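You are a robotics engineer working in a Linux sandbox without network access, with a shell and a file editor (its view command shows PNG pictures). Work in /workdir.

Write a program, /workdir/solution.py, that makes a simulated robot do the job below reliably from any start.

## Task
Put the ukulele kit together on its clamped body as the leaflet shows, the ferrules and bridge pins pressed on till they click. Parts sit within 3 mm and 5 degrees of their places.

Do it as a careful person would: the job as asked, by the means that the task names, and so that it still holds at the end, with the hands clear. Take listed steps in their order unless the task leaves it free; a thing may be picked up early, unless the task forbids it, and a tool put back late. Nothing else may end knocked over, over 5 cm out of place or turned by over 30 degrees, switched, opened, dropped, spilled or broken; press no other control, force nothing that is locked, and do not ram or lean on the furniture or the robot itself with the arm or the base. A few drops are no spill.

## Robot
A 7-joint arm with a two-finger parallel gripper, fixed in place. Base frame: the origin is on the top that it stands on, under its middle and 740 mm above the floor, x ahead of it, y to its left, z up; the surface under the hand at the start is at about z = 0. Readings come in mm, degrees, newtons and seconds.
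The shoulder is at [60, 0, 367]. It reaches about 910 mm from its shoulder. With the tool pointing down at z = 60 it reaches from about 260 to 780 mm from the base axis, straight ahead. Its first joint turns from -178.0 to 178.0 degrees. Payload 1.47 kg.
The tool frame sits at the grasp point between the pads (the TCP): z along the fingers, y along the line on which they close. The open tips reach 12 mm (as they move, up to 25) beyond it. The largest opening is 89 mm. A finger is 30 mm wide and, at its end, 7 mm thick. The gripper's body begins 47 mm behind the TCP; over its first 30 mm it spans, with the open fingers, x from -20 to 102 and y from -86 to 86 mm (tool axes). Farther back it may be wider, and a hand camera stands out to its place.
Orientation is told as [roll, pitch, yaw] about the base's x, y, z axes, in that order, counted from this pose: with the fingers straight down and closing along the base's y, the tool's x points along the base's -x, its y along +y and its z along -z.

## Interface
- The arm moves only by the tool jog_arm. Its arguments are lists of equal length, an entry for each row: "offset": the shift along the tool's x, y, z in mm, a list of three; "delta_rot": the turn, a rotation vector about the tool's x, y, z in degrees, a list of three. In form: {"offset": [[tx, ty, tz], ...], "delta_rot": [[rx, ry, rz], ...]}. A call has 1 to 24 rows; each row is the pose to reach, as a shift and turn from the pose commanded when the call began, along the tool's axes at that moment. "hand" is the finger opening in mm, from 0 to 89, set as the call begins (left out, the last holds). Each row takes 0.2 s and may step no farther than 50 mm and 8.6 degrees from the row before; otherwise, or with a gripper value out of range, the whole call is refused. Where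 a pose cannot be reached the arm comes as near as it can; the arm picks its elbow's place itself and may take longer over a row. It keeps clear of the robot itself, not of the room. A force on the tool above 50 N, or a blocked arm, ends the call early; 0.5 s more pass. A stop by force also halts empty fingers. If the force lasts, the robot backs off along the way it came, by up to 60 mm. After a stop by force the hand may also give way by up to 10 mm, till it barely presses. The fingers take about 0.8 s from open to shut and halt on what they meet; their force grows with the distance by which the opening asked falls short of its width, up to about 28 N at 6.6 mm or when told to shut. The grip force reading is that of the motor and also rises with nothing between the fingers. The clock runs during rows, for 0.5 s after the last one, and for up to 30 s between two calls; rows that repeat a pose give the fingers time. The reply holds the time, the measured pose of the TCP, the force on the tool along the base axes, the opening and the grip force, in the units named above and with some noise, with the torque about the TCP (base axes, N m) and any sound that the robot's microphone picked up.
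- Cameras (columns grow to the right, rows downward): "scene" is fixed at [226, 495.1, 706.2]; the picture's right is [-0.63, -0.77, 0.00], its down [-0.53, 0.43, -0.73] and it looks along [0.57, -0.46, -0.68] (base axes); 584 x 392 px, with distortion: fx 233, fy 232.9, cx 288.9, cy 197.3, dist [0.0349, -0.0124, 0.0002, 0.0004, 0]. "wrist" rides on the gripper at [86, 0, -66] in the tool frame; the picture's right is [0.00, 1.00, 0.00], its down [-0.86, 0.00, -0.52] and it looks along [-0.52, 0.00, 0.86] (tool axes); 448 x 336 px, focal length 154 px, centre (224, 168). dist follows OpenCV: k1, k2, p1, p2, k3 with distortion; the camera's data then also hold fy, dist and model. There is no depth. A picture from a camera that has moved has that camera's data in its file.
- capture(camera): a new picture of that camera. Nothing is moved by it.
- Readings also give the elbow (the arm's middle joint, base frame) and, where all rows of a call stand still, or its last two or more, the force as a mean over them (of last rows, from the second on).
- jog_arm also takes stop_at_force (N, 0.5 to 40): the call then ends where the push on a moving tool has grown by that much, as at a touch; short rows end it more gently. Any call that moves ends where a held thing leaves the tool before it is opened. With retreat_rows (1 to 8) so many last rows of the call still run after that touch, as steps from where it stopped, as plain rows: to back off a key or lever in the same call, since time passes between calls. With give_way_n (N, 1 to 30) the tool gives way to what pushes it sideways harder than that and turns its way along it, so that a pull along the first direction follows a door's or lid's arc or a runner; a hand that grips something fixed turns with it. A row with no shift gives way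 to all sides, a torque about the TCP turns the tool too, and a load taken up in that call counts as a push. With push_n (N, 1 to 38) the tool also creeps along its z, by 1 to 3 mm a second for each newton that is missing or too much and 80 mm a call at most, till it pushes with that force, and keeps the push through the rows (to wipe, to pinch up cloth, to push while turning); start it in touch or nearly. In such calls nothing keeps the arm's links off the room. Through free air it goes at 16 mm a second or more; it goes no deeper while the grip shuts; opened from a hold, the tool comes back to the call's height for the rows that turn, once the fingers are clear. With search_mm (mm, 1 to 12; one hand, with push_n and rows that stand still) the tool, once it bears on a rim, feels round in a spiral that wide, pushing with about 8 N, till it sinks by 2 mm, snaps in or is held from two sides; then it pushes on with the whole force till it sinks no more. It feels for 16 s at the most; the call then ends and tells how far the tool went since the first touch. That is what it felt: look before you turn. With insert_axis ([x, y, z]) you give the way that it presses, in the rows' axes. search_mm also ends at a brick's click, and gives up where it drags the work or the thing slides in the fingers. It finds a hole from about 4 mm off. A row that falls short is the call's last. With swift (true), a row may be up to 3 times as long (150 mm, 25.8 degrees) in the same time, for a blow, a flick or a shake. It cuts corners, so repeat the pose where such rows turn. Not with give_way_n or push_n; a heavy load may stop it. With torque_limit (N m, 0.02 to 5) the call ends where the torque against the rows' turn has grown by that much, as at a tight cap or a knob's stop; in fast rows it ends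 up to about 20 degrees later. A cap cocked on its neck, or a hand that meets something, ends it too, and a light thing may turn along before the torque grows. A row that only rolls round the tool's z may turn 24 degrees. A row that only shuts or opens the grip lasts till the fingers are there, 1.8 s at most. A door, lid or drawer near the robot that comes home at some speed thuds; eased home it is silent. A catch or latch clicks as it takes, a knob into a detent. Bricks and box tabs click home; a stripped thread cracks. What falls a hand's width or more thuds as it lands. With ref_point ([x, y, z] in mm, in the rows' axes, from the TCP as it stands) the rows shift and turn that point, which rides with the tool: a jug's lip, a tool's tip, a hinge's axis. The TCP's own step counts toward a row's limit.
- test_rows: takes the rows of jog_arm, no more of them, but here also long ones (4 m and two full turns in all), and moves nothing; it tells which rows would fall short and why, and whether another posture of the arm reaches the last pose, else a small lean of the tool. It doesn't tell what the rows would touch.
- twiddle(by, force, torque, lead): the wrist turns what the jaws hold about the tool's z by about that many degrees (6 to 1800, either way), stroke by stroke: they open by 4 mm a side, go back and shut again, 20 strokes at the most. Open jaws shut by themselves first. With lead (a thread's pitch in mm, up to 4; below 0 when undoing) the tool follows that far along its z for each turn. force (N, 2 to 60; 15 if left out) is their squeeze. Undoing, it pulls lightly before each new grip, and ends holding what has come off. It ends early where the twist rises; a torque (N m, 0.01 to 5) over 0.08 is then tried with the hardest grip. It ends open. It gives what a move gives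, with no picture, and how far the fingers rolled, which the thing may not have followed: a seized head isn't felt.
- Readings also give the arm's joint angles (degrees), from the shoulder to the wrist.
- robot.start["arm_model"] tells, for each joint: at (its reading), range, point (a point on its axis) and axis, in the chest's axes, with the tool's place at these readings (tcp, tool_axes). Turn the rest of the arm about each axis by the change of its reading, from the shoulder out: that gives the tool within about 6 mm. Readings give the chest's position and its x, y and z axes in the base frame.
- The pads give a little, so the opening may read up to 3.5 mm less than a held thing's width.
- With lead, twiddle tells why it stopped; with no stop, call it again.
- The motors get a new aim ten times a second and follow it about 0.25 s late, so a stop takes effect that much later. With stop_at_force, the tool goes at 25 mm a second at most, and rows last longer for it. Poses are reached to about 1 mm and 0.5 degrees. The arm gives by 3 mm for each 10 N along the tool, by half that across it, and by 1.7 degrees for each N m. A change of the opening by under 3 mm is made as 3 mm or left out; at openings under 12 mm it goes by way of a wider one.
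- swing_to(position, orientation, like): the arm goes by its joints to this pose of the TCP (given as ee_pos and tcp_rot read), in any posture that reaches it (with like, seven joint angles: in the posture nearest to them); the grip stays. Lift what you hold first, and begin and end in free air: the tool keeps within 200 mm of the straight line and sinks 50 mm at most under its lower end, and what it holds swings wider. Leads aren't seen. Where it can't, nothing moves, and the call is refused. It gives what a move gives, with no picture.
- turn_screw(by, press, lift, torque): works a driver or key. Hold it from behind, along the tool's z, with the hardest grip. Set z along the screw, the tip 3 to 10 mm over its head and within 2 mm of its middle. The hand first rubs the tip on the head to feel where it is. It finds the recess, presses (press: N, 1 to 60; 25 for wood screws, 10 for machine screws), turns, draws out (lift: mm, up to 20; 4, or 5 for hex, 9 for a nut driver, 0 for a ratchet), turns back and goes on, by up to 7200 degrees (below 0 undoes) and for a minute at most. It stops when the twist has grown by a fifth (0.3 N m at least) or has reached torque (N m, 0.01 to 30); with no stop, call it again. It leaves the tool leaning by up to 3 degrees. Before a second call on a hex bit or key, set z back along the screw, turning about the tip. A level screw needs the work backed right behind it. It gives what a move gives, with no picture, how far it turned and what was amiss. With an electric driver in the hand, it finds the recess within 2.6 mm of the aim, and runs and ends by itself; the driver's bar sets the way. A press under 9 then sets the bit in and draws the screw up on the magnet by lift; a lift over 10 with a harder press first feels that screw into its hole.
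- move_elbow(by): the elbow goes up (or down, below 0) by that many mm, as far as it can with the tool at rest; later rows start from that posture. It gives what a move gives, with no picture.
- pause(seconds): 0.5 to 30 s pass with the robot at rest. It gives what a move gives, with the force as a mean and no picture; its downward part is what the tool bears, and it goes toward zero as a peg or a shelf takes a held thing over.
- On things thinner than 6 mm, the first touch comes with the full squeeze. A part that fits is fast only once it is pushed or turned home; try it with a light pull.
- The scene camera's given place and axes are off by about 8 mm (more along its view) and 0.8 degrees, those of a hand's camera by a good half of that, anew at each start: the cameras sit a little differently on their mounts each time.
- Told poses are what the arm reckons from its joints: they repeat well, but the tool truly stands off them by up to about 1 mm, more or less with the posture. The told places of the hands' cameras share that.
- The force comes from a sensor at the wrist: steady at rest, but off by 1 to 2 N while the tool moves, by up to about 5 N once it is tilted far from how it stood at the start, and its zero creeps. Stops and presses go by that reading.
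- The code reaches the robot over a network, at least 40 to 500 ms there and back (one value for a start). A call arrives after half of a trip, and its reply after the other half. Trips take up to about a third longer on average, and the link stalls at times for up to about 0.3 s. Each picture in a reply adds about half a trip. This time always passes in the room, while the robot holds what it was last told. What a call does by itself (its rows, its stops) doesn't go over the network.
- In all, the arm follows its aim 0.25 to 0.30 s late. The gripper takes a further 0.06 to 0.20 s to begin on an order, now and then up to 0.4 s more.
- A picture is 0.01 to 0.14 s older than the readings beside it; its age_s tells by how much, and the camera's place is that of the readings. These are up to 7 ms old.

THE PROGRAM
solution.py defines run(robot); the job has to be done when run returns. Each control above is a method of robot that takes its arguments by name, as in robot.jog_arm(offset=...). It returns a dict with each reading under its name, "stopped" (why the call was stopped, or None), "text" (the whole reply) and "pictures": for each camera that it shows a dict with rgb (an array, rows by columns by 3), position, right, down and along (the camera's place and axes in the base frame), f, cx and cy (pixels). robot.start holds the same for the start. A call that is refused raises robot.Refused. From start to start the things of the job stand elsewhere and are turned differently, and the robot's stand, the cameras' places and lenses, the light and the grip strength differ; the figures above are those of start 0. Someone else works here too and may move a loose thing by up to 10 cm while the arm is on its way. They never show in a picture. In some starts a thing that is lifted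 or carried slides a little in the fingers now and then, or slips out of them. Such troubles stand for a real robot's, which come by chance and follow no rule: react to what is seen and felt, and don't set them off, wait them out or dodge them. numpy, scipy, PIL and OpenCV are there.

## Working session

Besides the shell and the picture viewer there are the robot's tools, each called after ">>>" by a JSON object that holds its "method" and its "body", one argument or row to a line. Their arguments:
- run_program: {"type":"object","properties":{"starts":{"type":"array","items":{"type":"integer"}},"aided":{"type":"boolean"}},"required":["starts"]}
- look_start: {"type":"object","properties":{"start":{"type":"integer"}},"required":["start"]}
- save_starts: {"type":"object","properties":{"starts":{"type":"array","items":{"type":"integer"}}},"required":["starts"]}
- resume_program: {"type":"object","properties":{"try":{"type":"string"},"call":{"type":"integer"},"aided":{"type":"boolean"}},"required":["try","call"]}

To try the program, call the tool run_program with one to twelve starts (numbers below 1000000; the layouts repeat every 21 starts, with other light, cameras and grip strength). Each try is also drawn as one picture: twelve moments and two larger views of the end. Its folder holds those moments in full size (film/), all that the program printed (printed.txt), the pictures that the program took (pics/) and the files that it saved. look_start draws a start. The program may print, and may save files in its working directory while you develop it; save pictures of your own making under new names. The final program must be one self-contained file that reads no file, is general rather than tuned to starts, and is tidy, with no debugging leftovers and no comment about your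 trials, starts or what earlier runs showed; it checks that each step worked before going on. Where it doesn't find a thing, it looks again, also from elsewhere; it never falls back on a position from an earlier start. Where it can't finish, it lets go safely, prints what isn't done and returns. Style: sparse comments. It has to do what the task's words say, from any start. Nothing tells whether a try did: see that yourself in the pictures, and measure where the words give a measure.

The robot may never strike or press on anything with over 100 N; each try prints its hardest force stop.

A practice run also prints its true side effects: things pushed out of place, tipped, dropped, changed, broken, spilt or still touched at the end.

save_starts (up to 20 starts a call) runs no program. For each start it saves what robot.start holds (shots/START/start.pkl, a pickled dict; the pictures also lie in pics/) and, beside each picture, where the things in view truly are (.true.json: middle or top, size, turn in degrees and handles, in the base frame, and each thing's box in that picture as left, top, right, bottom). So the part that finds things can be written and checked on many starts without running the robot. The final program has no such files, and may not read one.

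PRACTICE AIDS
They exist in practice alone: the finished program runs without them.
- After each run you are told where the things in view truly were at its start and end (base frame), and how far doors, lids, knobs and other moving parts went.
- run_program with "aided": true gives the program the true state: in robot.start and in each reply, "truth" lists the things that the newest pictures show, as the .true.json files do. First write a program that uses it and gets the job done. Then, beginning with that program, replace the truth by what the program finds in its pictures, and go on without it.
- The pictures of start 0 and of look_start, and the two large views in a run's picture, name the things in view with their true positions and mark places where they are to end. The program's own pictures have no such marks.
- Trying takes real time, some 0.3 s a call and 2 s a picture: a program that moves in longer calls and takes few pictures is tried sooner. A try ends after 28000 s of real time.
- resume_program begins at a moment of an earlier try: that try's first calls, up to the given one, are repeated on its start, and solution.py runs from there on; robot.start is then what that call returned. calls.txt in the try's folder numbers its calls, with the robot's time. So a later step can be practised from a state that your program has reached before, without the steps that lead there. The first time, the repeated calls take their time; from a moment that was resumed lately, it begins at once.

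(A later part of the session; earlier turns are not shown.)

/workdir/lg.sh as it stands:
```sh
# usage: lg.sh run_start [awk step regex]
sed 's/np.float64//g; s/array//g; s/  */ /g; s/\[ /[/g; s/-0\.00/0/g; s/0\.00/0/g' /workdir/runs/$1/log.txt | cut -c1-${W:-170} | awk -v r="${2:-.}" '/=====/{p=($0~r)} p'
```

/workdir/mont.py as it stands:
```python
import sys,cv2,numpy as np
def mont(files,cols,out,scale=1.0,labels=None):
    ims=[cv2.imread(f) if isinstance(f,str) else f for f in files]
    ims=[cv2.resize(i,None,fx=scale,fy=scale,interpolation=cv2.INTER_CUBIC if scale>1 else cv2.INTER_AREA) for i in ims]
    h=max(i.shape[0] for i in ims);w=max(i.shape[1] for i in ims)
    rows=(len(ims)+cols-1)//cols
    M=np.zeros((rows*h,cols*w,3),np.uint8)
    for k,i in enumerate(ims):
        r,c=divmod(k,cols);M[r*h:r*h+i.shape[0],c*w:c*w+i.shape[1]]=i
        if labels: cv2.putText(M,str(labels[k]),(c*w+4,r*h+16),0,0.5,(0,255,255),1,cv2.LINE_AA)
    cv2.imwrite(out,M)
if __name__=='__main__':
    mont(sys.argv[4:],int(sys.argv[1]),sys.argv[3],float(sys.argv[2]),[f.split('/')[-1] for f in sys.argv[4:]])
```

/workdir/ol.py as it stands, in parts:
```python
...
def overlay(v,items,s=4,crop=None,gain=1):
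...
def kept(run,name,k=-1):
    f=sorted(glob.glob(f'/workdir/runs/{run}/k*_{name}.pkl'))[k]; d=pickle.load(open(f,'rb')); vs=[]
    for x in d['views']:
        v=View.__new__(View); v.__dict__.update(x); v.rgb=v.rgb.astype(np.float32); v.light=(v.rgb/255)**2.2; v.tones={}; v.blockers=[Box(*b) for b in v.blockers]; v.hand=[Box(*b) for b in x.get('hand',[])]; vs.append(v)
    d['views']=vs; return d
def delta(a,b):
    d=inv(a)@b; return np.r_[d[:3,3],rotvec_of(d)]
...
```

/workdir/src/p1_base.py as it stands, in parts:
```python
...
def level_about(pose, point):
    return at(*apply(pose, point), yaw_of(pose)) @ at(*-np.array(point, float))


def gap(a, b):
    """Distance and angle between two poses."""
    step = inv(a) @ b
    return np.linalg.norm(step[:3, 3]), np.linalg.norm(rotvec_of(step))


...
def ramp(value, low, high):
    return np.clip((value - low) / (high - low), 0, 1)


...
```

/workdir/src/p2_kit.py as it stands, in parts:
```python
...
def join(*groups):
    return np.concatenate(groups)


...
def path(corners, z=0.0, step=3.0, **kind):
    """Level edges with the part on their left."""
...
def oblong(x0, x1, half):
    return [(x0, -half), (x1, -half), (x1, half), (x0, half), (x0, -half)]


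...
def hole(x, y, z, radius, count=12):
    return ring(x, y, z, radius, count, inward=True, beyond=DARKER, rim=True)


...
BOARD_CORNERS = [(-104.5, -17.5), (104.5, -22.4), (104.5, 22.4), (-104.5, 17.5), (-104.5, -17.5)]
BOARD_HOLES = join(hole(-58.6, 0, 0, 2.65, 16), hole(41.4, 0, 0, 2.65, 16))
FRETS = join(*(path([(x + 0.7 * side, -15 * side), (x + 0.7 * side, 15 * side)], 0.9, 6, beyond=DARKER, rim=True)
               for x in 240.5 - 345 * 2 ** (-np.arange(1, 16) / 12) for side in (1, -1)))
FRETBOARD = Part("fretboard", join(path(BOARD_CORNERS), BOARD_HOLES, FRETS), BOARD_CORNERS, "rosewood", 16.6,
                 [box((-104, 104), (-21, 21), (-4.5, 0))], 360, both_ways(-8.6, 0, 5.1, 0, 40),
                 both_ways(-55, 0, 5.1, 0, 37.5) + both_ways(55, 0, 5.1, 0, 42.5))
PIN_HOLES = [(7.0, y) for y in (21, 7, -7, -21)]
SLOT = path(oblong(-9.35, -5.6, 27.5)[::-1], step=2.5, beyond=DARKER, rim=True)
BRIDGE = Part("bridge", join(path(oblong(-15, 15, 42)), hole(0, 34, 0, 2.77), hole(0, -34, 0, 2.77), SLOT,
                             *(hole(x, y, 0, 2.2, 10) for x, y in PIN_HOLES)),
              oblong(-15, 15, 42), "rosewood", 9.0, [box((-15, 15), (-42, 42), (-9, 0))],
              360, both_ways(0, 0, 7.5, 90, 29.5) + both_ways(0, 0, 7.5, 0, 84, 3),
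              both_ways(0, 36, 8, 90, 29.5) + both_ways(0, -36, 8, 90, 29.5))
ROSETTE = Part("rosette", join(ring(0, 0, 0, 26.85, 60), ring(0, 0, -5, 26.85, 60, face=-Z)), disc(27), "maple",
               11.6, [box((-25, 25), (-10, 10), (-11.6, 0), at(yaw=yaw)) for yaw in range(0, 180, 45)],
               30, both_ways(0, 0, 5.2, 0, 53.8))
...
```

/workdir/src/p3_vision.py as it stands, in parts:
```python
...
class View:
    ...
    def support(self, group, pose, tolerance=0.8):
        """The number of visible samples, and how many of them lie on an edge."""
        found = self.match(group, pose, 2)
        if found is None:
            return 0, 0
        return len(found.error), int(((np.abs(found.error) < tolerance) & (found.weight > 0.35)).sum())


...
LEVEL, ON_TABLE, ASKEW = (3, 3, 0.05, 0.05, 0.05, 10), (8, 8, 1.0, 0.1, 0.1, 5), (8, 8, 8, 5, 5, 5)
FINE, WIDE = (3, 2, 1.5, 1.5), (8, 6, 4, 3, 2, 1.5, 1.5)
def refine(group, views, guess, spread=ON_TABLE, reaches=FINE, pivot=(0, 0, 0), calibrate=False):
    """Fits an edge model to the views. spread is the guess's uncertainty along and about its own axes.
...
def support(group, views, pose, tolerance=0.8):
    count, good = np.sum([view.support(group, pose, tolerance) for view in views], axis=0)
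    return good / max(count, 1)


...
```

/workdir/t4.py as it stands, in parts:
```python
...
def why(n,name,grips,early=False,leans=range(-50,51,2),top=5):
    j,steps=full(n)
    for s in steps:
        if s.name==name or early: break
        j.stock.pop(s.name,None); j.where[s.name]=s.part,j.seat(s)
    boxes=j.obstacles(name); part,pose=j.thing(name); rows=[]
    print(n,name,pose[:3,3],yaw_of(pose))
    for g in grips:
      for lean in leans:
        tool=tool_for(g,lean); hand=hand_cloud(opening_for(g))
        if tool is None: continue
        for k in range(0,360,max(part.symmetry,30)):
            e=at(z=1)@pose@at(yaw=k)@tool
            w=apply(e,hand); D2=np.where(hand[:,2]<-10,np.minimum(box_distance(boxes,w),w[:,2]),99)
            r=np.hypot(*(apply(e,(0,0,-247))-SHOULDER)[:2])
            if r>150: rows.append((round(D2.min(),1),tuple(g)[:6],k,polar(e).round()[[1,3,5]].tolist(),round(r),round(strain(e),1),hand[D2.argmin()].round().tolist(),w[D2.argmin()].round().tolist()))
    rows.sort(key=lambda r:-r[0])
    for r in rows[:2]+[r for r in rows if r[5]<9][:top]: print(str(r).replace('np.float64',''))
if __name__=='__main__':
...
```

View /workdir/v/a.png

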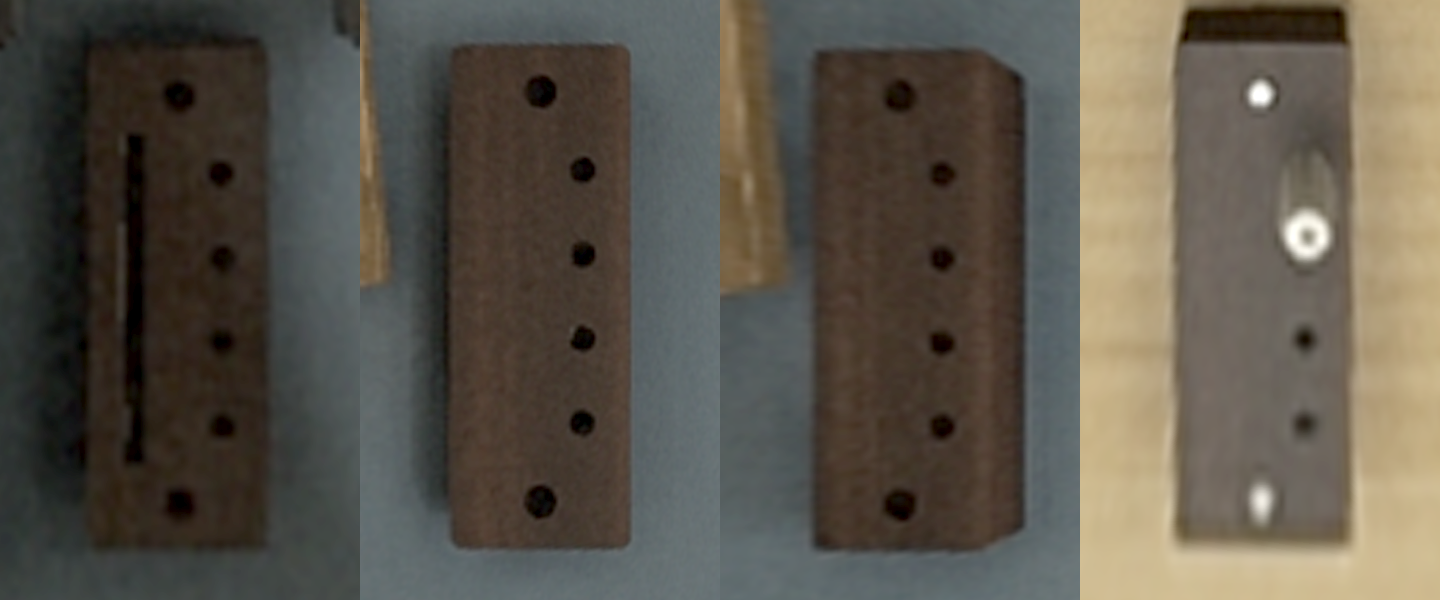

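```bash
cd /workdir; for f in runs/0[12][0-9]_start*/log.txt; do awk -v f=$f '/=====/{s=$2" "$3} /held thing left/{if(s~/^(neck|fretboard|bridge [0-9]|rosette|room)/){p=$0; sub(/.*pose is/,"",p); print f, s, p; c=3}} /^spot/&&c>0&&!/ 0$/{print "     ",$0; c=0}' $f; done | sed 's/np.float64//g; s/array//g; s/  */ /g' | cut -c1-150; ls runs | grep -c start; grep -l "held thing left" runs/0[12][0-9]_start*/log.txt | wc -l;  cat runs/02[3-9]_start*/log.txt | awk '/=====/{s=$2; if($3=="pin")s="pin"} /held thing left/{n[s]++} END{for(k in n)print k,n[k]}'; ls -d runs/02[3-9]_start* | wc -l
```

```text
runs/014_start5/log.txt neck 41.3 now the measured one 0.0 [ 575.40 -368.10 153.30]
 spot rosette ((1.8956531286239624), ([ 670.12, -182.37, 11.41]), (179.23677008990322))
runs/018_start4/log.txt rosette 675.2 0.0 [325.7, 513.8, 130.8]
 spot rosette ((1.87), (1.0), ([287.17, 575.42, 11.46]), -105, 0)
runs/023_start35/log.txt fretboard 660.9 20.8 [278.8, -200.9, 99.7]
 spot fretboard ((1.03), (0.63), ([ 248.38, -192.54, 16.12]), -79, 0)
runs/026_start42/log.txt fretboard 961.2 0.0 [276.2, 158.6, 42.7]
 spot fretboard ((1.62), (0.88), ([276.26, 150.35, 17.16]), -113, 0)
runs/026_start56/log.txt bridge 921.4 0.0 [226.6, -498.2, 119.9]
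 spot bridge ((1.55), (0.91), ([ 152.69, -488.43, 8.75]), -92, 0)
runs/028_start52/log.txt fretboard 532.7 0.0 [239.6, 102.7, 42.1]
 spot fretboard ((1.69), ([226.17, 108.54, 17.41]), -141, 0)
runs/028_start54/log.txt bridge 1332.3 0.0 [227.0, -169.4, 103.8]
runs/028_start64/log.txt bridge 915.5 0.0 [460.5, 150.9, 120.2]
 spot bridge ((1.64), ([432.79, 245.13, 8.85]), -33, 0)
runs/029_start97/log.txt bridge 1212.8 0.0 [339.3, 25.0, 172.4]
 spot bridge ((1.45), ([341.73, 131.50, 8.95]), 170, 0)
runs/029_start98/log.txt neck 165.1 0.0 [375.7, -1.6, 74.8]
 spot neck ((1.64), ([ 374.38, -108.89, 46.98]), -91, 0)
109
31
nut 3
saddle 4
ferrule 14
pin 6
bridge 4
neck 1
fretboard 3
59
```

```bash
cd /workdir; W=150 sh lg.sh 029_start98 '= (neck|fretboard|rosette)' | grep -v '^ push\|^ *\[\|straighten' | head -150
```

```text
===== neck 165.1
spot neck ((1.69), ([372.51, -108.30, 46.57]), -91, 0)
choose 0.1 (-105, 0, 12, 0, 38.7, 0, 0, None) 0 [-1.00 314.00 59.00 90 0 0] [-38.00 281.00 78.00 128.00 0 0] 
source 0.87 0.71 612 [-0.98 1.17 -0.40 0 0 0.07] [373.70 -107.33 46.17]
at [-0.55 -0.74 -0.11 0 -0.30 0.11] [0.40 0.20 0.10]
closed 38.8 27.8 [0.90 -0.20 0.30]
 !! 198.6 [] stopped in row 6: the held thing left the tool; the commanded pose is 0.0 [375.7, -1.6, 74.8]
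TROUBLE it slipped out of the fingers
spot neck ((1.64), ([374.38, -108.89, 46.98]), -91, 0)
choose 0.1 (-105, 0, 12, 0, 38.7, 0, 0, None) 0 [-1.00 316.00 59.00 90 0 0] [-38.00 281.00 78.00 128.00 0 0] 
source 0.88 0.74 618 [-0.55 -0.01 -0.80 0 0 -0.07] [374.38 -108.34 46.18]
at [0.45 -0.20 -0.30 0 0.10 0.23] [0.30 0.10 0.20]
closed 38.8 28.3 [0.40 0.10 0.70]
in hand 0.87 200 [-0.23 0.12 -0.15 -0.03 0.22 -0.02]
in hand 0.9 198 [-0.18 0 -0.19 -0.03 -0.11 0.02]
socket 1.0 72 [0.10 0.22 0.39] [1.06 -0.70 0.31 0 -0.02 -0.04]
settled (0, 0) [0.19 0.05 0.55 -0.24 -0.09 0.13]
in hand 0.87 198 [0.13 -0.02 0.12 -0.01 0.25 0.05]
down [-0.43 -0.18 34.75 -0.28 -0.24 0.10] [0.10 -0.30 0.10]
in hand 0.86 200 [0.26 -0.05 0.17 -0.07 0.14 0.07]
down [0.20 0.27 27.42 0.12 -0.28 0.08] [0.10 -0.20 -0.10]
in hand 0.85 200 [0.01 0.02 -0.02 0.18 0.06 -0.16]
down [0.21 0.20 19.55 0.36 -0.34 0.07] [0 -0.40 -0.50]
in hand 0.86 203 [0.06 0 0.05 0.08 0.32 -0.12]
down [0.10 -0.14 11.83 0.29 -0.26 -0.30] [0 0.10 -0.30]
in hand 0.81 205 [0.05 -0.02 0.01 0.27 0.34 -0.31]
down [-0.20 -0.21 4.28 0.60 -0.20 -0.26] [-0.10 -0.10 -0.20]
in hand 0.82 204 [0.20 0 -0.14 0.20 -0.20 -0.16]
down [0.16 0.27 0.78 0.06 0 0.34] [0.30 0.70 -0.10]
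press 6 0.0 -1.32
in place neck 0.87 46 [-0.27 -0.47 0.02 0 0 -0.02] 0
head 0.93 141 [1.45 -2.34 1.54 -0.02 -0.02 0.23]
head 0.89 150 [1.50 0.58 1.14 0 -0.04 -0.21]
===== fretboard 687.1
spot fretboard ((1.73), ([139.55, -221.67, 18.19]), -92, 0)
choose 1.9 (-8.6, 0, 5.1, 0, 40, 0, 0, None) 0 [-69.00 225.00 39.00 158.00 0 -8.00] [-42.00 297.00 91.00 132.00 0 -8.00] 
 !! 714.6 [] stopped in row 1: the arm was blocked (arm near the robot's body); the 49.6 [139.7, -200.3, 67.7]
source 0.89 0.92 610 [0.36 1.51 -0.84 0 0 0.06] [141.06 -222.07 17.34]
at [-0.15 -0.05 0.52 0.08 0.10 -0.14] [1.10 -0.50 0.10]
closed 40.1 27.8 [1.20 -0.40 0.40]
in hand 0.77 293 [-0.01 -0.11 0.31 0.29 -0.27 -0.22]
in hand 0.82 292 [-0.01 0.02 0.06 -0.03 -0.07 0.02]
socket 0.83 224 [0.25 0.20 0.21] [0.37 0.35 1.64 0 -0.03 -0.35]
settled (0, 0) [-0.23 -0.06 -0.25 0.32 -0.03 0.09]
in hand 0.69 292 [-0.14 0.06 -0.25 -0.12 -0.58 0.04]
down [0.14 0.13 -0.01 -0.29 0.34 0.22] [0.10 -0.30 0.70]
press 6 0.0 -3.21
TROUBLE the fretboard does not sit flush
in place fretboard 0.73 607 [0.86 0.26 0.69 0 0.07 0.14] 0
press 6 0.0 -2.29
TROUBLE the fretboard does not sit flush
in place fretboard 0.72 607 [0.96 -0.18 0.66 0 0.08 0.28] 0
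choose 0.12 (-8.6, 0, 5.1, 0, 40, 0, 0, None) 0 [-43.00 300 90 133.00 0 0] True 
source 0.8 0.71 626 [-0.35 0.60 0.42 0 0 -0.40] [281.18 -211.52 71.24]
at [0.38 0.01 0.24 -0.10 0 0.03] [0.60 0.20 0.20]
closed 40.1 27.6 [0.50 0.30 0.50]
put down [-85.00 594.00 24.00 85.00 0 0] [101.28 -591.91 4.64]
spot fretboard ((1.42), ([98.43, -592.01, 5.84]), 180, 1)
spot fretboard ((1.55), ([97.90, -592.87, 6.02]), 180, 0)
choose 0.12 (-8.6, 0, 5.1, 0, 40, 0, 0, None) 0 [-86.00 595.00 25.00 85.00 0 0] [-43.00 299.00 89.00 132.00 0 0] 
source 0.85 0.85 626 [-0.34 -1.03 -1.52 0 0 0.04] [98.24 -591.84 4.49]
at [-0.06 0.05 0.29 0.10 -0.10 0.08] [0.90 0.40 -0.20]
closed 40.1 27.5 [0.80 0.40 0.10]
in hand 0.88 305 [-0.01 -0.13 0.07 0.01 -0.13 -0.02]
in hand 0.89 305 [-0.04 0.05 -0.01 -0.06 -0.04 -0.01]
socket 0.91 180 [0.25 0.20 0.22] [0.56 0.10 0.83 0.01 -0.03 -0.29]
settled (0, 0) [0.13 -0.16 -0.33 -0.03 0.20 0.27]
in hand 0.74 305 [-0.17 0.04 -0.24 -0.19 -0.70 0.19]
down [0.25 0.05 0.44 -0.20 0.40 -0.35] [0.10 -0.10 0.30]
press 6 0.0 -2.21
TROUBLE the fretboard does not sit flush
in place fretboard 0.72 607 [0.80 -0.65 0.73 0 0.08 -0.21] 0
press 6 0.0 -2.0
in place fretboard 0.84 248 [0.58 -0.15 0.74 0.01 0.02 -0.66] 0
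===== rosette 1045.9
spot rosette ((1.84), ([216.75, 124.63, 11.44]), -87, 0)
choose 2.57 (0, 0, 5.2, 0, 53.8, 0, 0, None) 120 [39.00 195.00 31.00 174.00 0 -12.00] [-57.00 411.00 90 148.00 0 -12.00] 
source 0.94 0.6 120 [-0.78 0.68 1.48 -1.11 -4.20 0] [215.73 124.78 12.92]
at [0.26 0.23 0.55 -0.08 0.11 -0.13] [-0.20 0.90 -0.70]
closed 54.1 28.0 [-0.20 1.10 -0.20]
in hand 0.75 52 [-0.44 0.36 0 0.04 -1.01 -0.05]
in hand 0.69 52 [0.07 -0.27 0 0.05 -0.27 -0.06]
socket 0.94 250 [0.12 0.07 0.11] [0.07 -0.17 0.02 -0.02 0.09 0.03]
gauge 2.24 [1.20 0.30 0.30]
settled (0, 0) [0.44 -0.18 -0.20 0 0 0.14]
down [0.03 -0.18 6.60 0 0 0.14] [0.50 0 -0.10]
down [0.20 0.10 4.21 0.02 -0.20 -0.36] [0.40 0 0]
down [0.27 0.32 3.91 0.01 -0.10 0.14] [0.20 -0.20 0.30]
down [0.27 0.32 3.91 0.01 -0.10 0.14] [-0.20 0.10 0.50]
press 6 0.0 4.42
press 22 0.0 3.72
TROUBLE the rosette does not sit flush
in place rosette 0.78 120 [1.44 -0.39 0.20 0.01 -0.01 0] -4.17
spot rosette 0
spot rosette ((0.86), ([345.40, -353.41, 19.35]), -91, 17)
spot rosette ((1.02), ([216.67, -304.27, 17.08]), -96, 3)
spot rosette 0
spot rosette 0
spot rosette 0
spot rosette ((1.16), ([367.11, -107.20, 11.82]), -81, 0)
spot rosette 0
spot rosette 0
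spot rosette 0
spot rosette ((1.06), ([216.45, -302.65, 11.78]), -93, 0)
spot rosette 0
spot rosette 0
spot rosette 0
spot rosette 0
choose 0.09 (0, 0, 5.2, 0, 53.8, 0, 0, None) 60 [-19.00 325.00 29.00 178.00 0 0] [-58.00 415.00 87.00 148.00 0 0] 
source 0.28 0.15 120 [-0.54 0.41 -2.19 0 0 0] [366.75 -106.62 9.62]
TROUBLE the rosette is not where it was
spot rosette 0
spot rosette 0
spot rosette 0
spot rosette 0
spot rosette 0
spot rosette 0
spot rosette 0
spot rosette 0
spot rosette 0
TROUBLE the rosette was not found
spot rosette 0
spot rosette 0
spot rosette 0
spot rosette 0
spot rosette 0
spot rosette 0
spot rosette 0
spot rosette 0
spot rosette 0
TROUBLE the rosette was not found
```

```bash
cd /workdir; head -22 runs/029_start98/log.txt | cut -c1-150; grep -h calibrated runs/02[89]_start*/log.txt | cut -c1-120; for f in runs/02[689]_start*/log.txt; do echo -n "$f "; awk '/=====/{s=$2} /^press 6/{printf "%s %s  ", substr(s,1,4), $4}' $f; echo; done
```

```text
calibrated 1.0 [ 1.69  5.58 -1.69  0.26  0.28 -0.41] [ 280.82 -351.22   65.65] -89.91
  straighten 0 [ -68.00  -80.00   43.00  163.00   48.00  104.00 -155.00] [ -18.00  -58.00    8.00  168.00   18.00   76.00 -120.00]
spot neck (np.float64(1.77), array([ 373.55, -105.56,   46.52]), -91, 0)
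spot fretboard (np.float64(1.27), array([ 141.14, -221.47,   17.67]), -90, 0)
  straighten 0 [-24.00 -65.00 -47.00 161.00 -30.00  75.00 -76.00] [-24.00 -65.00 -47.00 161.00 -30.00  75.00 -76.00]
  straighten 0 [-28.00 -74.00 -69.00 165.00 -54.00  74.00 -65.00] [ -88.00  -34.00   -1.00  169.00   14.00   50.00 -118.00]
spot fretboard (np.float64(1.74), array([ 139.42, -221.53,   17.94]), -92, 0)
spot bridge (np.float64(1.58), array([199.31,  12.60,   9.08]), 1, 0)
spot rosette (np.float64(1.77), array([216.29, 124.30,  11.47]), -87, 0)
spot parts holder (np.float64(1.6), array([ 237.28, -655.35,   11.80]), 38, 0)
===== room 66.6
choose 0.5 (55, 0, 5.1, 0, 42.5, 0, 0.0, None) 0 [-74.00 287.00  37.00 163.00  -0.00  -0.00] True 
choose 2.51 (0, 0, 5.2, 0, 53.8, 0, 0.0, None) 120 [ 39.00 195.00  31.00 174.00  -0.00 -12.00] True 
choose 20.78 (0, 0, 7.5, 0, 84, 0, 3.0, None) 0 [  5.00 136.00  18.00 176.00  -0.00  -8.00] True 
choose 9.73 (0, 0, 7.5, 0, 84, 11, 4.1, None) 0 [  5.00 153.00  18.00 176.00  -0.00  -8.00] True 
  straighten 0 [-53.00 -39.00  48.00 163.00  33.00  56.00 -39.00] [-15.00 -28.00   7.00 164.00   3.00  48.00 -16.00]
source 0.99 0.95 160 [ 0.95  1.58  0.56  0.00  0.00 -0.34] [200.23  14.20   9.64]
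at [-0.37  0.08  0.80  0.02 -0.20  0.13] [-0.10 -0.10 -0.10]
closed 83.3 28.5 [0.00 0.00 0.30]
  !! short (np.float64(158.60615336008232), np.float64(0.23868865856310886)) [1.2, 9.6, 2.9, 181.5, -1.0, -3.2, 4.4] [-0.10  0.10 -0.50]
  unwind [4.9, -14.9, 0.3, 123.8, 0.0, 71.2, 0.1] [458.40  36.40 379.40]
  straighten 0 [-32.00   4.00 -36.00 104.00   3.00  80.00   2.00] [-60.00   3.00  -7.00 104.00   1.00  80.00   3.00]
calibrated 1.0 [ 1.77 -1.85 -3.65  0.30 -0.29 -0.16] [303.71 -93.01  65.74] -134.92
calibrated 1.0 [ 4.20  1.58 -9.02  0.18 -0.43 -0.05] [302.92 -93.18  65.62] -135.11
calibrated 1.0 [-0.61  0.20 -6.02  0.07 -0.13  0.10] [303.20 -93.48  65.80] -134.98
calibrated 1.0 [-0.46  2.60  1.18 -0.15 -0.31  0.32] [303.19 -92.97  65.78] -135.05
calibrated 1.0 [ 1.89 -0.57  7.85 -0.17  0.24  0.00] [ 348.06 -280.47   66.20] 179.72
calibrated 1.0 [ 1.09 -2.45 -3.17  0.19 -0.49 -0.11] [ 232.36 -163.85   65.69] -135.0
calibrated 1.0 [ 4.08  5.39 -4.45  0.22  0.04  0.23] [302.39 -93.25  65.70] -134.99
calibrated 1.0 [-1.50  1.03 -3.05  0.16  0.23 -0.17] [279.97 148.16  66.04] -90.09
calibrated 1.0 [ 3.99 -2.23 -8.31 -0.09 -0.28 -0.27] [280.08  47.83  65.72] -89.91
calibrated 1.0 [-3.31 -0.32 -4.60 -0.13  0.29 -0.49] [ 331.18 -161.15   65.60] 135.11
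calibrated 1.0 [-3.04 -2.51  6.06  0.36  0.54  0.37] [ 279.52 -402.13   65.91] -90.18
calibrated 0.99 [-3.85 -1.69  0.35  0.15  0.01 -0.22] [ 279.26 -351.83   65.61] -90.08
calibrated 1.0 [ 2.99  0.47 -2.97  0.28 -0.31 -0.05] [302.75 -93.03  66.05] -134.9
calibrated 1.0 [ 7.26  3.83 -1.37  0.28  0.20 -0.08] [279.45  49.10  65.81] -90.07
calibrated 1.0 [ 3.24  1.04  6.09  0.06 -0.56 -0.04] [302.43 -92.79  66.39] -135.04
calibrated 1.0 [ 2.12 -2.83  4.71 -0.01 -0.07  0.24] [279.20 147.83  65.87] -89.8
calibrated 1.0 [-5.70  0.85  3.59 -0.28 -0.57  0.43] [ 348.69 -278.53   65.27] -179.98
calibrated 1.0 [-0.11  1.40 -0.64  0.33  0.24  0.07] [279.15 147.71  65.80] -89.97
calibrated 1.0 [-3.99  0.82 -2.44  0.35  0.52  0.05] [280.57 149.11  66.06] -90.04
calibrated 1.0 [ 2.06  3.80  4.10  0.12  0.06 -0.18] [278.86 147.69  65.62] -89.64
calibrated 1.0 [ 2.35 -4.42 -0.16 -0.01 -0.18  0.44] [ 348.05 -280.27   65.91] 179.95
calibrated 0.99 [ 0.97 -0.82 -2.65  0.63 -0.15 -0.02] [ 330.95 -161.28   65.68] 135.06
calibrated 0.99 [ 2.98  2.32 -4.18 -0.02  0.13  0.25] [ 279.58 -401.46   65.52] -89.61
calibrated 1.0 [ 1.69  5.58 -1.69  0.26  0.28 -0.41] [ 280.82 -351.22   65.65] -89.91
runs/026_start42/log.txt neck -0.23  fret -1.31  nut -0.17  rose -0.15  brid -0.42  sadd -0.25  
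runs/026_start43/log.txt neck -0.64  fret -1.2  nut -0.34  rose -0.07  brid -0.69  sadd -0.06  
runs/026_start44/log.txt neck -0.52  fret -1.31  nut -1.0  rose -0.11  brid -0.54  
runs/026_start45/log.txt neck -0.36  fret -1.16  nut -0.74  rose 0.19  brid -0.05  sadd -0.17  
runs/026_start46/log.txt neck -0.48  fret -0.82  nut -0.42  rose 0.13  brid -0.22  sadd 0.07  
runs/026_start47/log.txt neck -0.2  fret -0.78  nut -0.23  rose -0.36  brid -0.38  sadd -0.08  
runs/026_start48/log.txt neck -0.3  fret -1.07  nut -0.23  rose -0.06  brid -0.35  sadd -0.1  
runs/026_start49/log.txt neck -0.12  fret -0.79  nut -0.23  rose 0.08  brid -0.35  sadd 0.1  
runs/026_start50/log.txt neck -0.84  fret -1.46  nut -0.95  rose -0.8  brid -0.52  sadd -0.75  
runs/026_start53/log.txt neck 0.27  fret -1.32  nut -0.63  rose 0.07  brid -0.69  sadd -0.35  
runs/026_start55/log.txt neck -0.41  fret -0.95  nut -0.24  rose -0.53  
runs/026_start56/log.txt neck -0.6  fret -1.21  nut -0.48  rose -0.17  brid -0.37  sadd -0.32  
runs/028_start51/log.txt neck -0.13  fret -0.66  nut -0.05  rose 0.25  brid -0.28  sadd 0.57  
runs/028_start52/log.txt neck -0.14  fret -1.09  nut -0.33  rose -0.16  brid -0.1  sadd -0.22  
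runs/028_start54/log.txt neck -0.22  fret -1.11  nut -0.56  rose -0.12  brid -0.16  sadd 0.1  
runs/028_start57/log.txt neck -0.43  fret -1.24  nut -0.25  rose -0.13  brid -0.48  sadd -0.09  
runs/028_start58/log.txt neck -0.13  fret -0.91  nut -0.39  rose -0.13  brid -0.37  sadd -0.23  sadd 0.56  
runs/028_start59/log.txt neck -0.33  fret -1.12  nut -0.08  rose -0.26  brid -0.18  sadd -0.06  
runs/028_start64/log.txt neck -0.67  fret -0.9  nut -0.62  rose -0.52  brid -0.56  sadd -0.16  
runs/028_start65/log.txt neck -0.64  fret -1.52  nut -0.53  rose -0.14  brid -0.32  sadd -0.28  
runs/028_start66/log.txt neck -0.19  fret -0.81  nut -0.22  rose -0.12  brid -0.35  sadd -0.33  
runs/028_start74/log.txt neck -0.26  fret -1.38  nut -0.38  
runs/028_start76/log.txt neck -0.46  fret -0.9  nut -1.01  rose -0.67  brid -0.92  sadd -0.13  
runs/028_start77/log.txt neck -0.76  fret -2.06  nut -0.58  rose -0.77  brid -0.78  sadd -0.07  
runs/029_start60/log.txt neck -0.9  fret -1.67  nut -0.74  rose -0.79  brid -0.74  sadd -0.91  
runs/029_start61/log.txt neck -0.42  fret -1.56  nut -0.99  rose -0.7  brid -0.58  sadd -0.22  
runs/029_start63/log.txt neck -1.18  fret -0.87  nut -0.98  rose -0.72  brid -1.32  sadd -1.05  
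runs/029_start67/log.txt neck -0.59  fret -1.7  nut -1.42  rose -0.77  brid -1.09  sadd -0.35  
runs/029_start68/log.txt neck -0.13  fret -0.26  nut -0.8  rose -0.4  brid -0.6  sadd -0.22  
runs/029_start69/log.txt neck -1.12  fret -1.61  nut -1.57  rose -1.16  brid -1.14  sadd -1.11  
runs/029_start70/log.txt neck -0.0  fret -0.62  nut -0.22  rose 0.01  brid -0.2  sadd -0.03  
runs/029_start71/log.txt neck -0.59  fret -1.44  nut -1.19  rose -0.53  brid -0.7  sadd -0.38  sadd 0.07  
runs/029_start79/log.txt 
runs/029_start95/log.txt neck 0.09  fret -0.85  nut -0.67  rose -0.42  brid -0.49  sadd -0.21  
runs/029_start97/log.txt neck -0.19  fret -1.83  nut -0.51  rose -0.31  brid -0.16  
runs/029_start98/log.txt neck -1.32  fret -3.21  fret -2.29  fret -2.21  fret -2.0  nut -1.15  rose 4.42  
```

```bash
cd /workdir; cat > t11.py <<'E'
import re,glob,sys,numpy as np
np.set_printoptions(suppress=True,precision=2,linewidth=200)
def nums(s): return [float(x) for x in re.findall(r'-?\d+\.?\d*',s.replace('float64',''))]
for f in sorted(glob.glob('runs/0[2-9][0-9]_start*/log.txt')):
    if f[5:8]<sys.argv[1]: continue
    L=open(f).read().split('=====')
    for sec in L:
        if not sec.startswith(' '+sys.argv[2]+' ') or sec.startswith(' bridge pin') and sys.argv[2]=='bridge': continue
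        out=[]
        for l in sec.split('\n'):
            if l.startswith('source'): n=nums(l); out.append('src %.2f t%.1f'%(n[0],np.hypot(n[6],n[7])))
            if l.startswith('gauge'): out.append('g%.1f'%nums(l)[0])
            if l.startswith('settled'): out.append('|')
            if l.startswith('down'): out.append('%.1f'%nums(l)[2])
            if l.startswith('TROUBLE'): out.append('T')
        print(f[5:8],f.split('start')[1].split('/')[0],' '.join(out))
E
python3 t11.py 026 rosette;  python3 t11.py 026 bridge | awk '{printf "%s ; ", $0} END{print ""}'
```

```text
026 42 src 0.95 t0.0 g-0.6 | 0.8
026 43 src 0.97 t0.0 g0.1 | 1.6 0.2 T T T T src 0.16 t22.0 T
026 44 src 0.91 t0.0 g-0.4 | 0.6
026 45 src 0.93 t0.0 g0.4 | 0.6 T src 0.47 t0.0 T src 0.42 t0.0 T src 0.73 t9.3 T T
026 46 src 0.97 t0.0 g0.4 | 1.1
026 47 src 0.96 t0.0 g-0.6 | 1.2
026 48 src 0.14 t0.0 T src 0.95 t0.0 g0.0 | 1.1
026 49 src 0.96 t0.0 g0.1 | 1.3
026 50 src 0.03 t0.0 T src 0.97 t0.0 g-0.6 | 4.4 -0.2
026 53 src 1.00 t0.0 src 0.93 t0.0 g-0.1 | 1.6 0.3
026 55 src 0.94 t0.0 g-0.1 | 0.8
026 56 src 0.94 t0.0 g0.1 | 1.1
028 51 src 0.93 t0.0 g-1.4 | 4.1 4.1 3.9 | 4.8 3.8 3.8 | 4.1 4.3 4.3 | 5.2 4.5 5.0 | 4.3 4.5 4.4 | 4.0 4.0 4.2 | 6.5 4.3 4.4 4.2 | 8.8 5.8 5.8 | 5.4 5.2 4.4 | 6.3 5.3 5.2 T src 0.93 t0.0 g1.0 | 1.1
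028 52 src 0.94 t0.0 g-0.8 | 2.4 2.2 2.2
028 54 src 0.97 t4.6 g2.5 | 6.6 4.7 3.9 3.7 | 0.7
028 57 src 0.94 t0.0 g0.1 | 4.5 1.0
028 58 src 0.97 t0.0 g-0.6 | 0.6
028 59 src 0.97 t0.0 g-0.5 | 2.2 2.2 2.2
028 64 src 0.89 t0.0 g-0.8 | 1.9 1.6 1.8
028 65 src 0.97 t0.0 g-0.5 | 2.4 2.1 2.1
028 66 src 0.91 t0.0 g-0.5 | 1.0
028 74 src 1.00 t0.0 T src 1.00 t0.0 T src 1.00 t0.0 T src 0.98 t0.0 T src 1.00 t0.0 T
028 76 src 0.96 t0.0 g-1.3 | 3.9 1.4
028 77 src 0.93 t0.0 g-0.9 | 1.4
029 60 src 0.92 t0.0 g-0.5 | 4.9 1.1
029 61 src 0.93 t0.0 g-0.5 | 2.1 2.0 2.2
029 63 src 0.97 t0.0 g-0.0 | 1.2
029 67 src 0.97 t0.0 g-0.2 | 1.4
029 68 src 0.97 t0.0 g-0.5 | 2.5 2.5 2.6
029 69 src 0.96 t0.0 g-0.6 | 1.6 1.0
029 70 src 0.97 t0.0 g0.4 | 1.3
029 71 src 0.05 t0.0 T src 0.96 t0.0 g-0.5 | 1.9 1.8 1.8
029 95 src 1.00 t0.0 g-0.2 | 0.9
029 97 src 0.93 t0.0 g-0.1 | 2.2 1.3
029 98 src 0.94 t4.3 g2.2 | 6.6 4.2 3.9 3.9 T src 0.28 t0.0 T T T
026 42 src 0.97 t0.0 | 2.6 0.1 ; 026 43 src 0.97 t0.0 | 2.4 -0.2 ; 026 44 src 0.02 t0.0 T src 0.98 t0.0 | 7.3 0.1 ; 026 45 src 0.98 t0.0 | 11.1 11.1 | 10.8 10.9 | 8.4 1.6 1.5 1.5 ; 026 46 src 0.99 t0.0 | 2.7 -0.0 ; 026 47 src 1.00 t0.0 | 2.7 0.3 ; 026 48 src 0.99 t0.0 | 2.8 -0.3 ; 026 49 src 0.98 t0.0 | 3.0 0.0 ; 026 50 src 0.99 t0.0 | 7.3 -0.0 ; 026 53 src 1.00 t0.0 | 3.0 -0.5 ; 026 55 T T T T T ; 026 56 src 1.00 t0.0 T src 0.99 t6.2 src 0.98 t0.0 | 2.1 0.5 ; 027 10 src 0.99 t0.0 | 2.6 0.6 ; 027 16 src 0.98 t0.0 | 2.7 -0.1 ; 027 18 src 0.98 t0.0 | 2.7 0.0 ; 027 3 src 0.97 t0.0 | 4.8 0.4 ; 027 5 src 0.98 t0.0 | 2.1 0.3 ; 027 8 src 0.99 t0.0 | 2.7 -0.3 ; 028 51 src 0.98 t0.0 | 7.2 -0.1 ; 028 52 src 0.99 t0.0 | 3.0 -0.1 ; 028 54 src 0.98 t0.0 T ; 028 57 src 0.97 t0.0 | 7.4 0.0 ; 028 58 src 0.99 t0.0 | 2.5 0.2 ; 028 59 src 0.99 t0.0 | 2.6 -0.0 ; 028 64 src 0.99 t0.0 T src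 0.98 t0.0 | 2.4 0.3 ; 028 65 src 0.99 t0.0 | 2.5 -0.4 ; 028 66 src 0.98 t0.0 | 3.0 0.1 ; 028 76 src 0.97 t0.0 src 1.00 t0.0 | 2.7 -0.0 ; 028 77 src 0.98 t0.0 | 2.4 -0.1 ; 029 60 src 0.99 t0.0 | 2.5 -0.1 ; 029 61 src 0.99 t0.0 | 2.4 0.8 ; 029 63 src 0.99 t0.0 | 7.4 -0.1 ; 029 67 src 0.98 t0.0 | 2.8 0.0 ; 029 68 src 0.99 t0.0 | 3.0 -0.0 ; 029 69 src 0.99 t0.0 | 2.7 0.5 ; 029 70 src 0.99 t0.0 | 2.4 0.5 ; 029 71 src 0.97 t0.0 | 2.6 -0.1 ; 029 95 src 0.99 t0.0 | 7.3 0.1 ; 029 97 src 0.97 t0.0 T src 0.76 t0.0 | 2.4 0.2 ; 
```

```bash
cd /workdir; cat > t2.py <<'E'
from ol import *
d=kept('029_start98','rosette_src',0)
vs=d['views']; g=level_about(d['source'],(0,0,0)); g[2,3]=11.44
for sp in (ON_TABLE,ASKEW):
    f=refine(ROSETTE.edges,vs,g,sp,(4,)+FINE)
    print(f.share,f.close,f.count,delta(g,f.pose),[support(ROSETTE.edges,[v],f.pose) for v in vs], gap(vs[0].pose,vs[1].pose))
    if sp is ON_TABLE: f0=f
cv2.imwrite('v/a.png',np.vstack([np.hstack([overlay(v,[(ROSETTE.edges,p)],s=5,crop=130) for v in vs]) for p in (f0.pose,f.pose)]))
E
python3 t2.py
```

```text
0.7666666666666667 0.475 120 [-0.63 -0.29 -0.71 -0.01 -0.06  0.  ] [np.float64(0.85), np.float64(0.7)] (np.float64(25.64295672145835), np.float64(0.009800688657846826))
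0.95 0.5416666666666666 120 [-0.01  0.    1.47 -1.11 -4.19  0.  ] [np.float64(0.8833333333333333), np.float64(0.95)] (np.float64(25.64295672145835), np.float64(0.009800688657846826))
```

```bash
cd /workdir; for s in 028_start51 028_start52 028_start59 028_start65 029_start68 029_start61 029_start71 029_start63 028_start58 028_start54; do echo $s; W=150 sh lg.sh $s '= rosette' | grep  '^choose\|^at\|^in hand\|^gauge\|^down\|^socket' | head -9; done | cut -c1-130
```

```text
028_start51
choose 0.03 (0, 0, 5.2, 0, 53.8, 0, 0, None) 60 [25.00 634.00 28.00 79.00 0 0] [-21.00 261.00 88.00 66.00 0 0] 
at [0.30 -0.03 0.76 0 0.40 0.14] [0 0.10 -0.20]
in hand 0.84 50 [-1.17 -0.21 0 0.15 -0.88 -0.15]
in hand 0.88 51 [0.11 0.09 0 0.13 -0.35 -0.13]
socket 0.99 289 [0.10 0.07 0.10] [0.09 0.08 0.23 0.04 0.09 -0.01]
gauge -1.38 [0.10 0.20 0]
down [-0.31 -0.34 4.10 -0.05 -0.06 -0.23] [0.14 0 0.10]
down [-0.31 -0.17 4.10 0.05 -0.07 -0.23] [0.35 -0.21 1.10]
down [-0.19 -0.12 3.90 0.26 0.01 0.08] [0.14 -0.42 0.50]
028_start52
choose 0.03 (0, 0, 5.2, 0, 53.8, 0, 0, None) 60 [29.00 563.00 28.00 77.00 0 0] [-21.00 260 87.00 66.00 0 0] 
at [0.04 0.31 0.81 -0.20 -0.10 0.02] [0.20 -0.70 0.30]
in hand 0.88 52 [-0.13 0.14 0 -0.15 -0.64 0.14]
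in hand 0.92 52 [0 0 0 -0.11 -0.07 0.11]
socket 1.0 284 [0.11 0.07 0.11] [-0.01 -0.23 0.22 0.03 -0.06 -0.02]
gauge -0.76 [0.10 -0.40 0.90]
down [-0.24 0.14 2.40 0.21 -0.03 0.10] [0 -0.14 0.10]
down [-0.37 0.41 2.20 -0.09 0.17 0.09] [-0.14 0.14 0.30]
down [0.27 0.26 2.20 0.11 0.17 0.10] [-0.14 0.71 0.60]
028_start59
choose 0.01 (0, 0, 5.2, 180, 53.8, 0, 0, None) 60 [28.00 429.00 28.00 265.00 0 0] [-44.00 238.00 88.00 269.00 0 0] 
at [0.01 -0.02 0.54 -0.20 0 -0.30] [0.20 0 0.20]
in hand 0.88 52 [-0.45 0.05 0 -0.14 -0.05 0.14]
in hand 0.9 52 [0.03 -0.01 0 -0.08 -0.09 0.08]
socket 0.99 320 [0.07 0.07 0.11] [0.09 0.13 0.10 0.01 -0.01 0]
gauge -0.46 [0.10 -0.10 0.70]
down [0.34 -0.05 2.20 -0.20 -0.14 -0.14] [0.57 0.28 0.60]
down [0.27 -0.12 2.20 -0.20 -0.14 -0.14] [0.50 -0.07 0.80]
down [0.34 -0.05 2.20 -0.20 -0.14 -0.14] [0.35 -0.07 0.70]
028_start65
choose 0.02 (0, 0, 5.2, 180, 53.8, 0, 0, None) 60 [77.00 542.00 28.00 244.00 0 0] [34.00 265.00 88.00 236.00 0 0] 
at [-0.14 0.12 -0.07 0.20 -0.20 -0.01] [-0.30 0.10 0]
in hand 0.9 50 [-1.03 -0.06 0 -0.02 -0.30 0.02]
in hand 0.9 52 [-0.02 -0.03 0 -0.04 -0.09 0.04]
socket 0.96 315 [0.06 0.07 0.11] [0.05 -0.12 -0.20 0 0 0.02]
gauge -0.5 [-0.10 0 0.60]
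down [-0.18 0.35 2.40 -0.21 0.21 0.06] [0.20 -0.30 0.40]
down [-0.20 0.46 2.10 0.19 -0.09 0.06] [0.20 0 0.40]
down [-0.20 0.46 2.10 0.19 -0.09 0.06] [0.10 0.10 0.40]
029_start68
choose 0.08 (0, 0, 5.2, 180, 53.8, 0, 0, None) 60 [-16.00 636.00 28.00 256.00 0 0] [-44.00 401.00 87.00 224.00 0 0] 
at [0.08 0.31 0.82 0.20 0.20 0.14] [0 -0.90 -0.60]
in hand 0.9 52 [-0.39 -0.13 0 -0.18 -0.19 0.19]
in hand 0.87 52 [-0.03 -0.03 0 -0.12 -0.18 0.12]
socket 1.0 311 [0.06 0.07 0.10] [0 0.15 0.25 -0.07 0.04 0]
gauge -0.52 [0.70 -0.90 -0.10]
down [-0.17 0.50 2.50 0.20 -0.01 -0.28] [-0.20 0.40 0.60]
down [-0.07 0.50 2.50 0.20 -0.01 -0.28] [0.10 0 1.40]
down [-0.02 0.52 2.60 -0.10 -0.21 -0.08] [0 0 0.60]
029_start61
choose 0.02 (0, 0, 5.2, 0, 53.8, 0, 0, None) 60 [73.00 498.00 28.00 86.00 0 0] [13.00 225.00 88.00 77.00 0 0] 
at [-0.28 -0.09 0.83 -0.20 -0.20 0.03] [0.20 -0.30 -0.30]
in hand 0.92 52 [0.01 -0.11 0 0.09 0.10 -0.09]
in hand 0.94 51 [0.01 0.01 0 0.02 0.06 -0.02]
socket 0.99 271 [0.11 0.07 0.10] [0.54 0.04 0.09 -0.01 -0.01 -0.04]
gauge -0.51 [0 -0.10 -0.10]
down [0.29 0.25 2.10 0.16 -0.05 0.02] [0.40 0.20 0.10]
down [0.29 0.33 2.00 0.06 -0.04 0.02] [0.50 0.20 0.60]
down [0.21 0.50 2.20 -0.03 0.26 0.02] [0.20 0.10 0.50]
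029_start71
choose 0.04 (0, 0, 5.2, 180, 53.8, 0, 0, None) 30 [75.00 655.00 28.00 222.00 0 0] [34.00 264.00 87.00 236.00 0 0] 
choose 0.02 (0, 0, 5.2, 180, 53.8, 0, 0, None) 30 [68.00 627.00 28.00 228.00 0 0] [34.00 264.00 87.00 236.00 0 0] 
at [0.18 -0.09 0.15 -0.20 0.20 -0.04] [0.80 -0.60 0.30]
in hand 0.87 52 [-0.22 -0.05 0 0.20 -1.00 -0.20]
in hand 0.9 52 [0 -0.08 0 0.19 -0.24 -0.18]
socket 0.92 308 [0.06 0.07 0.10] [-0.18 -0.01 0.31 -0.01 -0.01 0.04]
gauge -0.45 [0.70 -0.20 0.70]
down [0.56 0.09 1.90 0.06 0.07 0.17] [-0.20 -0.20 0.40]
down [0.56 0.09 1.80 0.06 0.07 0.17] [0.20 -0.70 1.20]
029_start63
choose 0.05 (0, 0, 5.2, 180, 53.8, 0, 0, None) 30 [21.00 591.00 29.00 224.00 0 0] [-21.00 260 88.00 246.00 0 0] 
at [0.85 0.57 -0.33 0 0.10 -0.09] [0.30 1.00 0.10]
in hand 0.85 52 [-0.82 0.15 0 -0.15 -0.13 0.15]
in hand 0.83 52 [-0.01 0.06 0 -0.12 -0.11 0.12]
socket 0.92 310 [0.06 0.07 0.10] [0.77 0.32 0.17 0.06 -0.01 -0.01]
gauge -0.03 [0.30 1.20 0.10]
down [0 -0.24 1.20 0.01 -0.13 -0.25] [0.28 0 -0.10]
028_start58
choose 0.06 (0, 0, 5.2, 180, 53.8, 0, 0, None) 60 [-15.00 644.00 28.00 249.00 0 0] [-44.00 402.00 88.00 224.00 0 0] 
at [0.23 -0.06 -0.63 0.20 0 0.07] [0.40 0.80 -0.20]
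in hand 0.92 50 [0.08 0.01 0 0.15 -0.29 -0.15]
in hand 0.9 52 [0.07 0.07 0 0.12 -0.02 -0.12]
socket 1.0 310 [0.05 0.07 0.09] [-0.03 0.35 0.14 -0.01 -0.04 0]
gauge -0.59 [-0.10 0.50 1.10]
down [0 -0.09 0.60 -0.07 0.02 0.14] [-0.10 0.30 0.60]
028_start54
choose 0.02 (0, 0, 5.2, 0, 53.8, 0, 0, None) 30 [27.00 530 28.00 57.00 0 0] [-21.00 261.00 88.00 66.00 0 0] 
at [0.32 0.48 0.09 -0.09 -0.12 0.14] [-0.20 0 -0.10]
in hand 0.88 50 [0.09 0.27 0 0.05 0.37 -0.05]
in hand 0.82 50 [-0.04 0.15 0 0.07 0.35 -0.07]
socket 0.99 285 [0.11 0.07 0.11] [-0.17 -0.02 0.09 0.06 -0.02 0.02]
gauge 2.52 [-0.20 -0.10 0.30]
down [-0.03 -0.15 6.63 -0.22 0.28 -0.02] [-0.64 -0.07 0.50]
down [-0.26 0.03 4.70 0.31 -0.30 -0.03] [-0.49 0.07 2.00]
down [-0.43 0.03 3.90 0.31 -0.20 -0.03] [0.21 0.07 0.30]
```

```bash
cd /workdir; cat > t2.py <<'E'
from ol import *
BB=join(path(oblong(-15, 15, 42)), hole(0, 34, 0, 2.77), hole(0, -34, 0, 2.77), *(hole(x, y, 0, 2.2, 10) for x, y in PIN_HOLES))
FB=join(path(BOARD_CORNERS), BOARD_HOLES)
for name,part,back,marks in (('bridge',BRIDGE,BB,SLOT),('fretboard',FRETBOARD,FB,FRETS)):
  for run in sorted(glob.glob('runs/02[89]_start*')):
    run=run[5:]
    for k,f in enumerate(sorted(glob.glob(f'runs/{run}/k*_{name}_src.pkl'))):
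        d=kept(run,name+'_src',k); vs=d['views']; p=d['source']
        print(name,run,k,*['%.2f'%support(g,vs,p) for g in (part.edges,back,marks)],'last',*['%.2f'%support(g,vs[-1:],p) for g in (back,marks)])
E
python3 t2.py | awk '{printf "%s%s", $0, (NR%2?"   ;  ":"\n")}'
```

```text
bridge 028_start51 0 0.98 0.98 0.99 last 0.97 0.98   ;  bridge 028_start52 0 0.99 0.99 0.99 last 0.98 0.98
bridge 028_start54 0 0.98 0.98 0.98 last 0.99 0.96   ;  bridge 028_start57 0 0.97 0.97 0.99 last 0.94 0.98
bridge 028_start58 0 0.62 0.66 0.52 last 0.98 0.96   ;  bridge 028_start59 0 0.99 1.00 0.99 last 0.99 0.98
bridge 028_start64 0 0.99 0.99 0.98 last 0.98 0.96   ;  bridge 028_start64 1 0.95 0.94 0.96 last 0.95 1.00
bridge 028_start65 0 0.88 0.92 0.79 last 0.99 0.96   ;  bridge 028_start66 0 0.98 0.97 1.00 last 0.96 1.00
bridge 028_start76 0 0.97 0.98 0.95 last 0.98 0.94   ;  bridge 028_start76 1 0.99 1.00 0.99 last 1.00 0.98
bridge 028_start77 0 0.75 0.64 1.00 last 0.64 1.00   ;  bridge 028_start77 1 0.98 0.97 1.00 last 1.00 1.00
bridge 029_start60 0 0.99 1.00 0.98 last 1.00 0.96   ;  bridge 029_start61 0 0.99 0.98 0.99 last 1.00 0.98
bridge 029_start63 0 0.93 0.93 0.93 last 0.98 1.00   ;  bridge 029_start67 0 0.76 0.77 0.73 last 0.95 0.98
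bridge 029_start68 0 0.98 0.99 0.95 last 1.00 0.90   ;  bridge 029_start69 0 0.98 0.98 1.00 last 0.98 1.00
bridge 029_start70 0 0.99 0.99 0.99 last 0.97 0.98   ;  bridge 029_start71 0 0.97 0.96 0.99 last 0.93 0.98
bridge 029_start95 0 0.99 1.00 0.99 last 0.99 0.98   ;  bridge 029_start97 0 0.96 0.97 0.94 last 0.98 0.96
bridge 029_start97 1 0.68 0.87 0.16 last 1.00 0.19   ;  bridge 029_start98 0 0.99 0.98 1.00 last 0.98 1.00
fretboard 028_start51 0 0.90 0.90 0.89 last 0.90 0.85   ;  fretboard 028_start52 0 0.90 0.90 0.89 last 0.93 0.93
fretboard 028_start52 1 0.90 0.87 0.94 last 0.89 0.95   ;  fretboard 028_start54 0 0.92 0.89 0.96 last 0.88 1.00
fretboard 028_start57 0 0.89 0.85 0.94 last 0.85 0.95   ;  fretboard 028_start58 0 0.91 0.89 0.94 last 0.93 0.96
fretboard 028_start59 0 0.94 0.91 0.99 last 0.92 0.99   ;  fretboard 028_start64 0 0.79 0.80 0.78 last 0.80 0.72
fretboard 028_start65 0 0.92 0.90 0.94 last 0.88 0.97   ;  fretboard 028_start66 0 0.87 0.82 0.94 last 0.82 0.92
fretboard 028_start74 0 0.86 0.91 0.79 last 0.92 0.76   ;  fretboard 028_start76 0 0.91 0.93 0.88 last 0.94 0.91
fretboard 028_start77 0 0.88 0.90 0.86 last 0.91 0.85   ;  fretboard 029_start60 0 0.92 0.87 0.98 last 0.87 1.00
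fretboard 029_start61 0 0.93 0.90 0.97 last 0.88 0.97   ;  fretboard 029_start63 0 0.85 0.83 0.88 last 0.83 0.83
fretboard 029_start67 0 0.84 0.77 0.92 last 0.86 0.91   ;  fretboard 029_start68 0 0.94 0.91 0.98 last 0.93 0.99
fretboard 029_start69 0 0.90 0.88 0.93 last 0.86 0.97   ;  fretboard 029_start70 0 0.90 0.86 0.95 last 0.89 0.99
fretboard 029_start71 0 0.91 0.93 0.90 last 0.95 1.00   ;  fretboard 029_start95 0 0.94 0.93 0.95 last 0.93 0.96
fretboard 029_start97 0 0.95 0.94 0.95 last 0.95 0.97   ;  fretboard 029_start98 0 0.89 0.86 0.92 last 0.89 0.90
fretboard 029_start98 1 0.78 0.71 0.87 last 0.67 0.89   ;  fretboard 029_start98 2 0.86 0.84 0.89 last 0.79 0.90
```

```bash
cd /workdir; ls runs/029_start98 | grep -i rosette; cat > t2.py <<'E'
from ol import *
d=kept('029_start98','largerosette',0); vs=d['views']
c=d['centre']; print(c)
v=vs[0]
log=np.log(cv2.GaussianBlur(v.rgb,(0,0),0.6)+4).mean(2)
g=np.abs(log-cv2.GaussianBlur(log,(0,0),2.0))
ims=[cv2.resize(v.rgb[:,:,::-1].astype(np.uint8),None,fx=2,fy=2), cv2.cvtColor(cv2.resize((255*ramp(cv2.GaussianBlur(g,(0,0),1),0.02,0.1)).astype(np.uint8),None,fx=2,fy=2),cv2.COLOR_GRAY2BGR)]
cv2.imwrite('v/a.png',np.hstack(ims))
E
python3 t2.py
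```

```text
k051_rosette_src.pkl
k052_rosette_hand.pkl
k053_rosette_hand.pkl
k054_rosette_sock.pkl
k055_rosette_done.pkl
k056_largerosette.pkl
k057_largerosette.pkl
k058_largerosette.pkl
k059_largerosette.pkl
k060_largerosette.pkl
k061_largerosette.pkl
k062_rosette_src.pkl
k063_largerosette.pkl
k064_largerosette.pkl
k065_largerosette.pkl
k066_largerosette.pkl
[ 280.43 -352.66   70.85]
```

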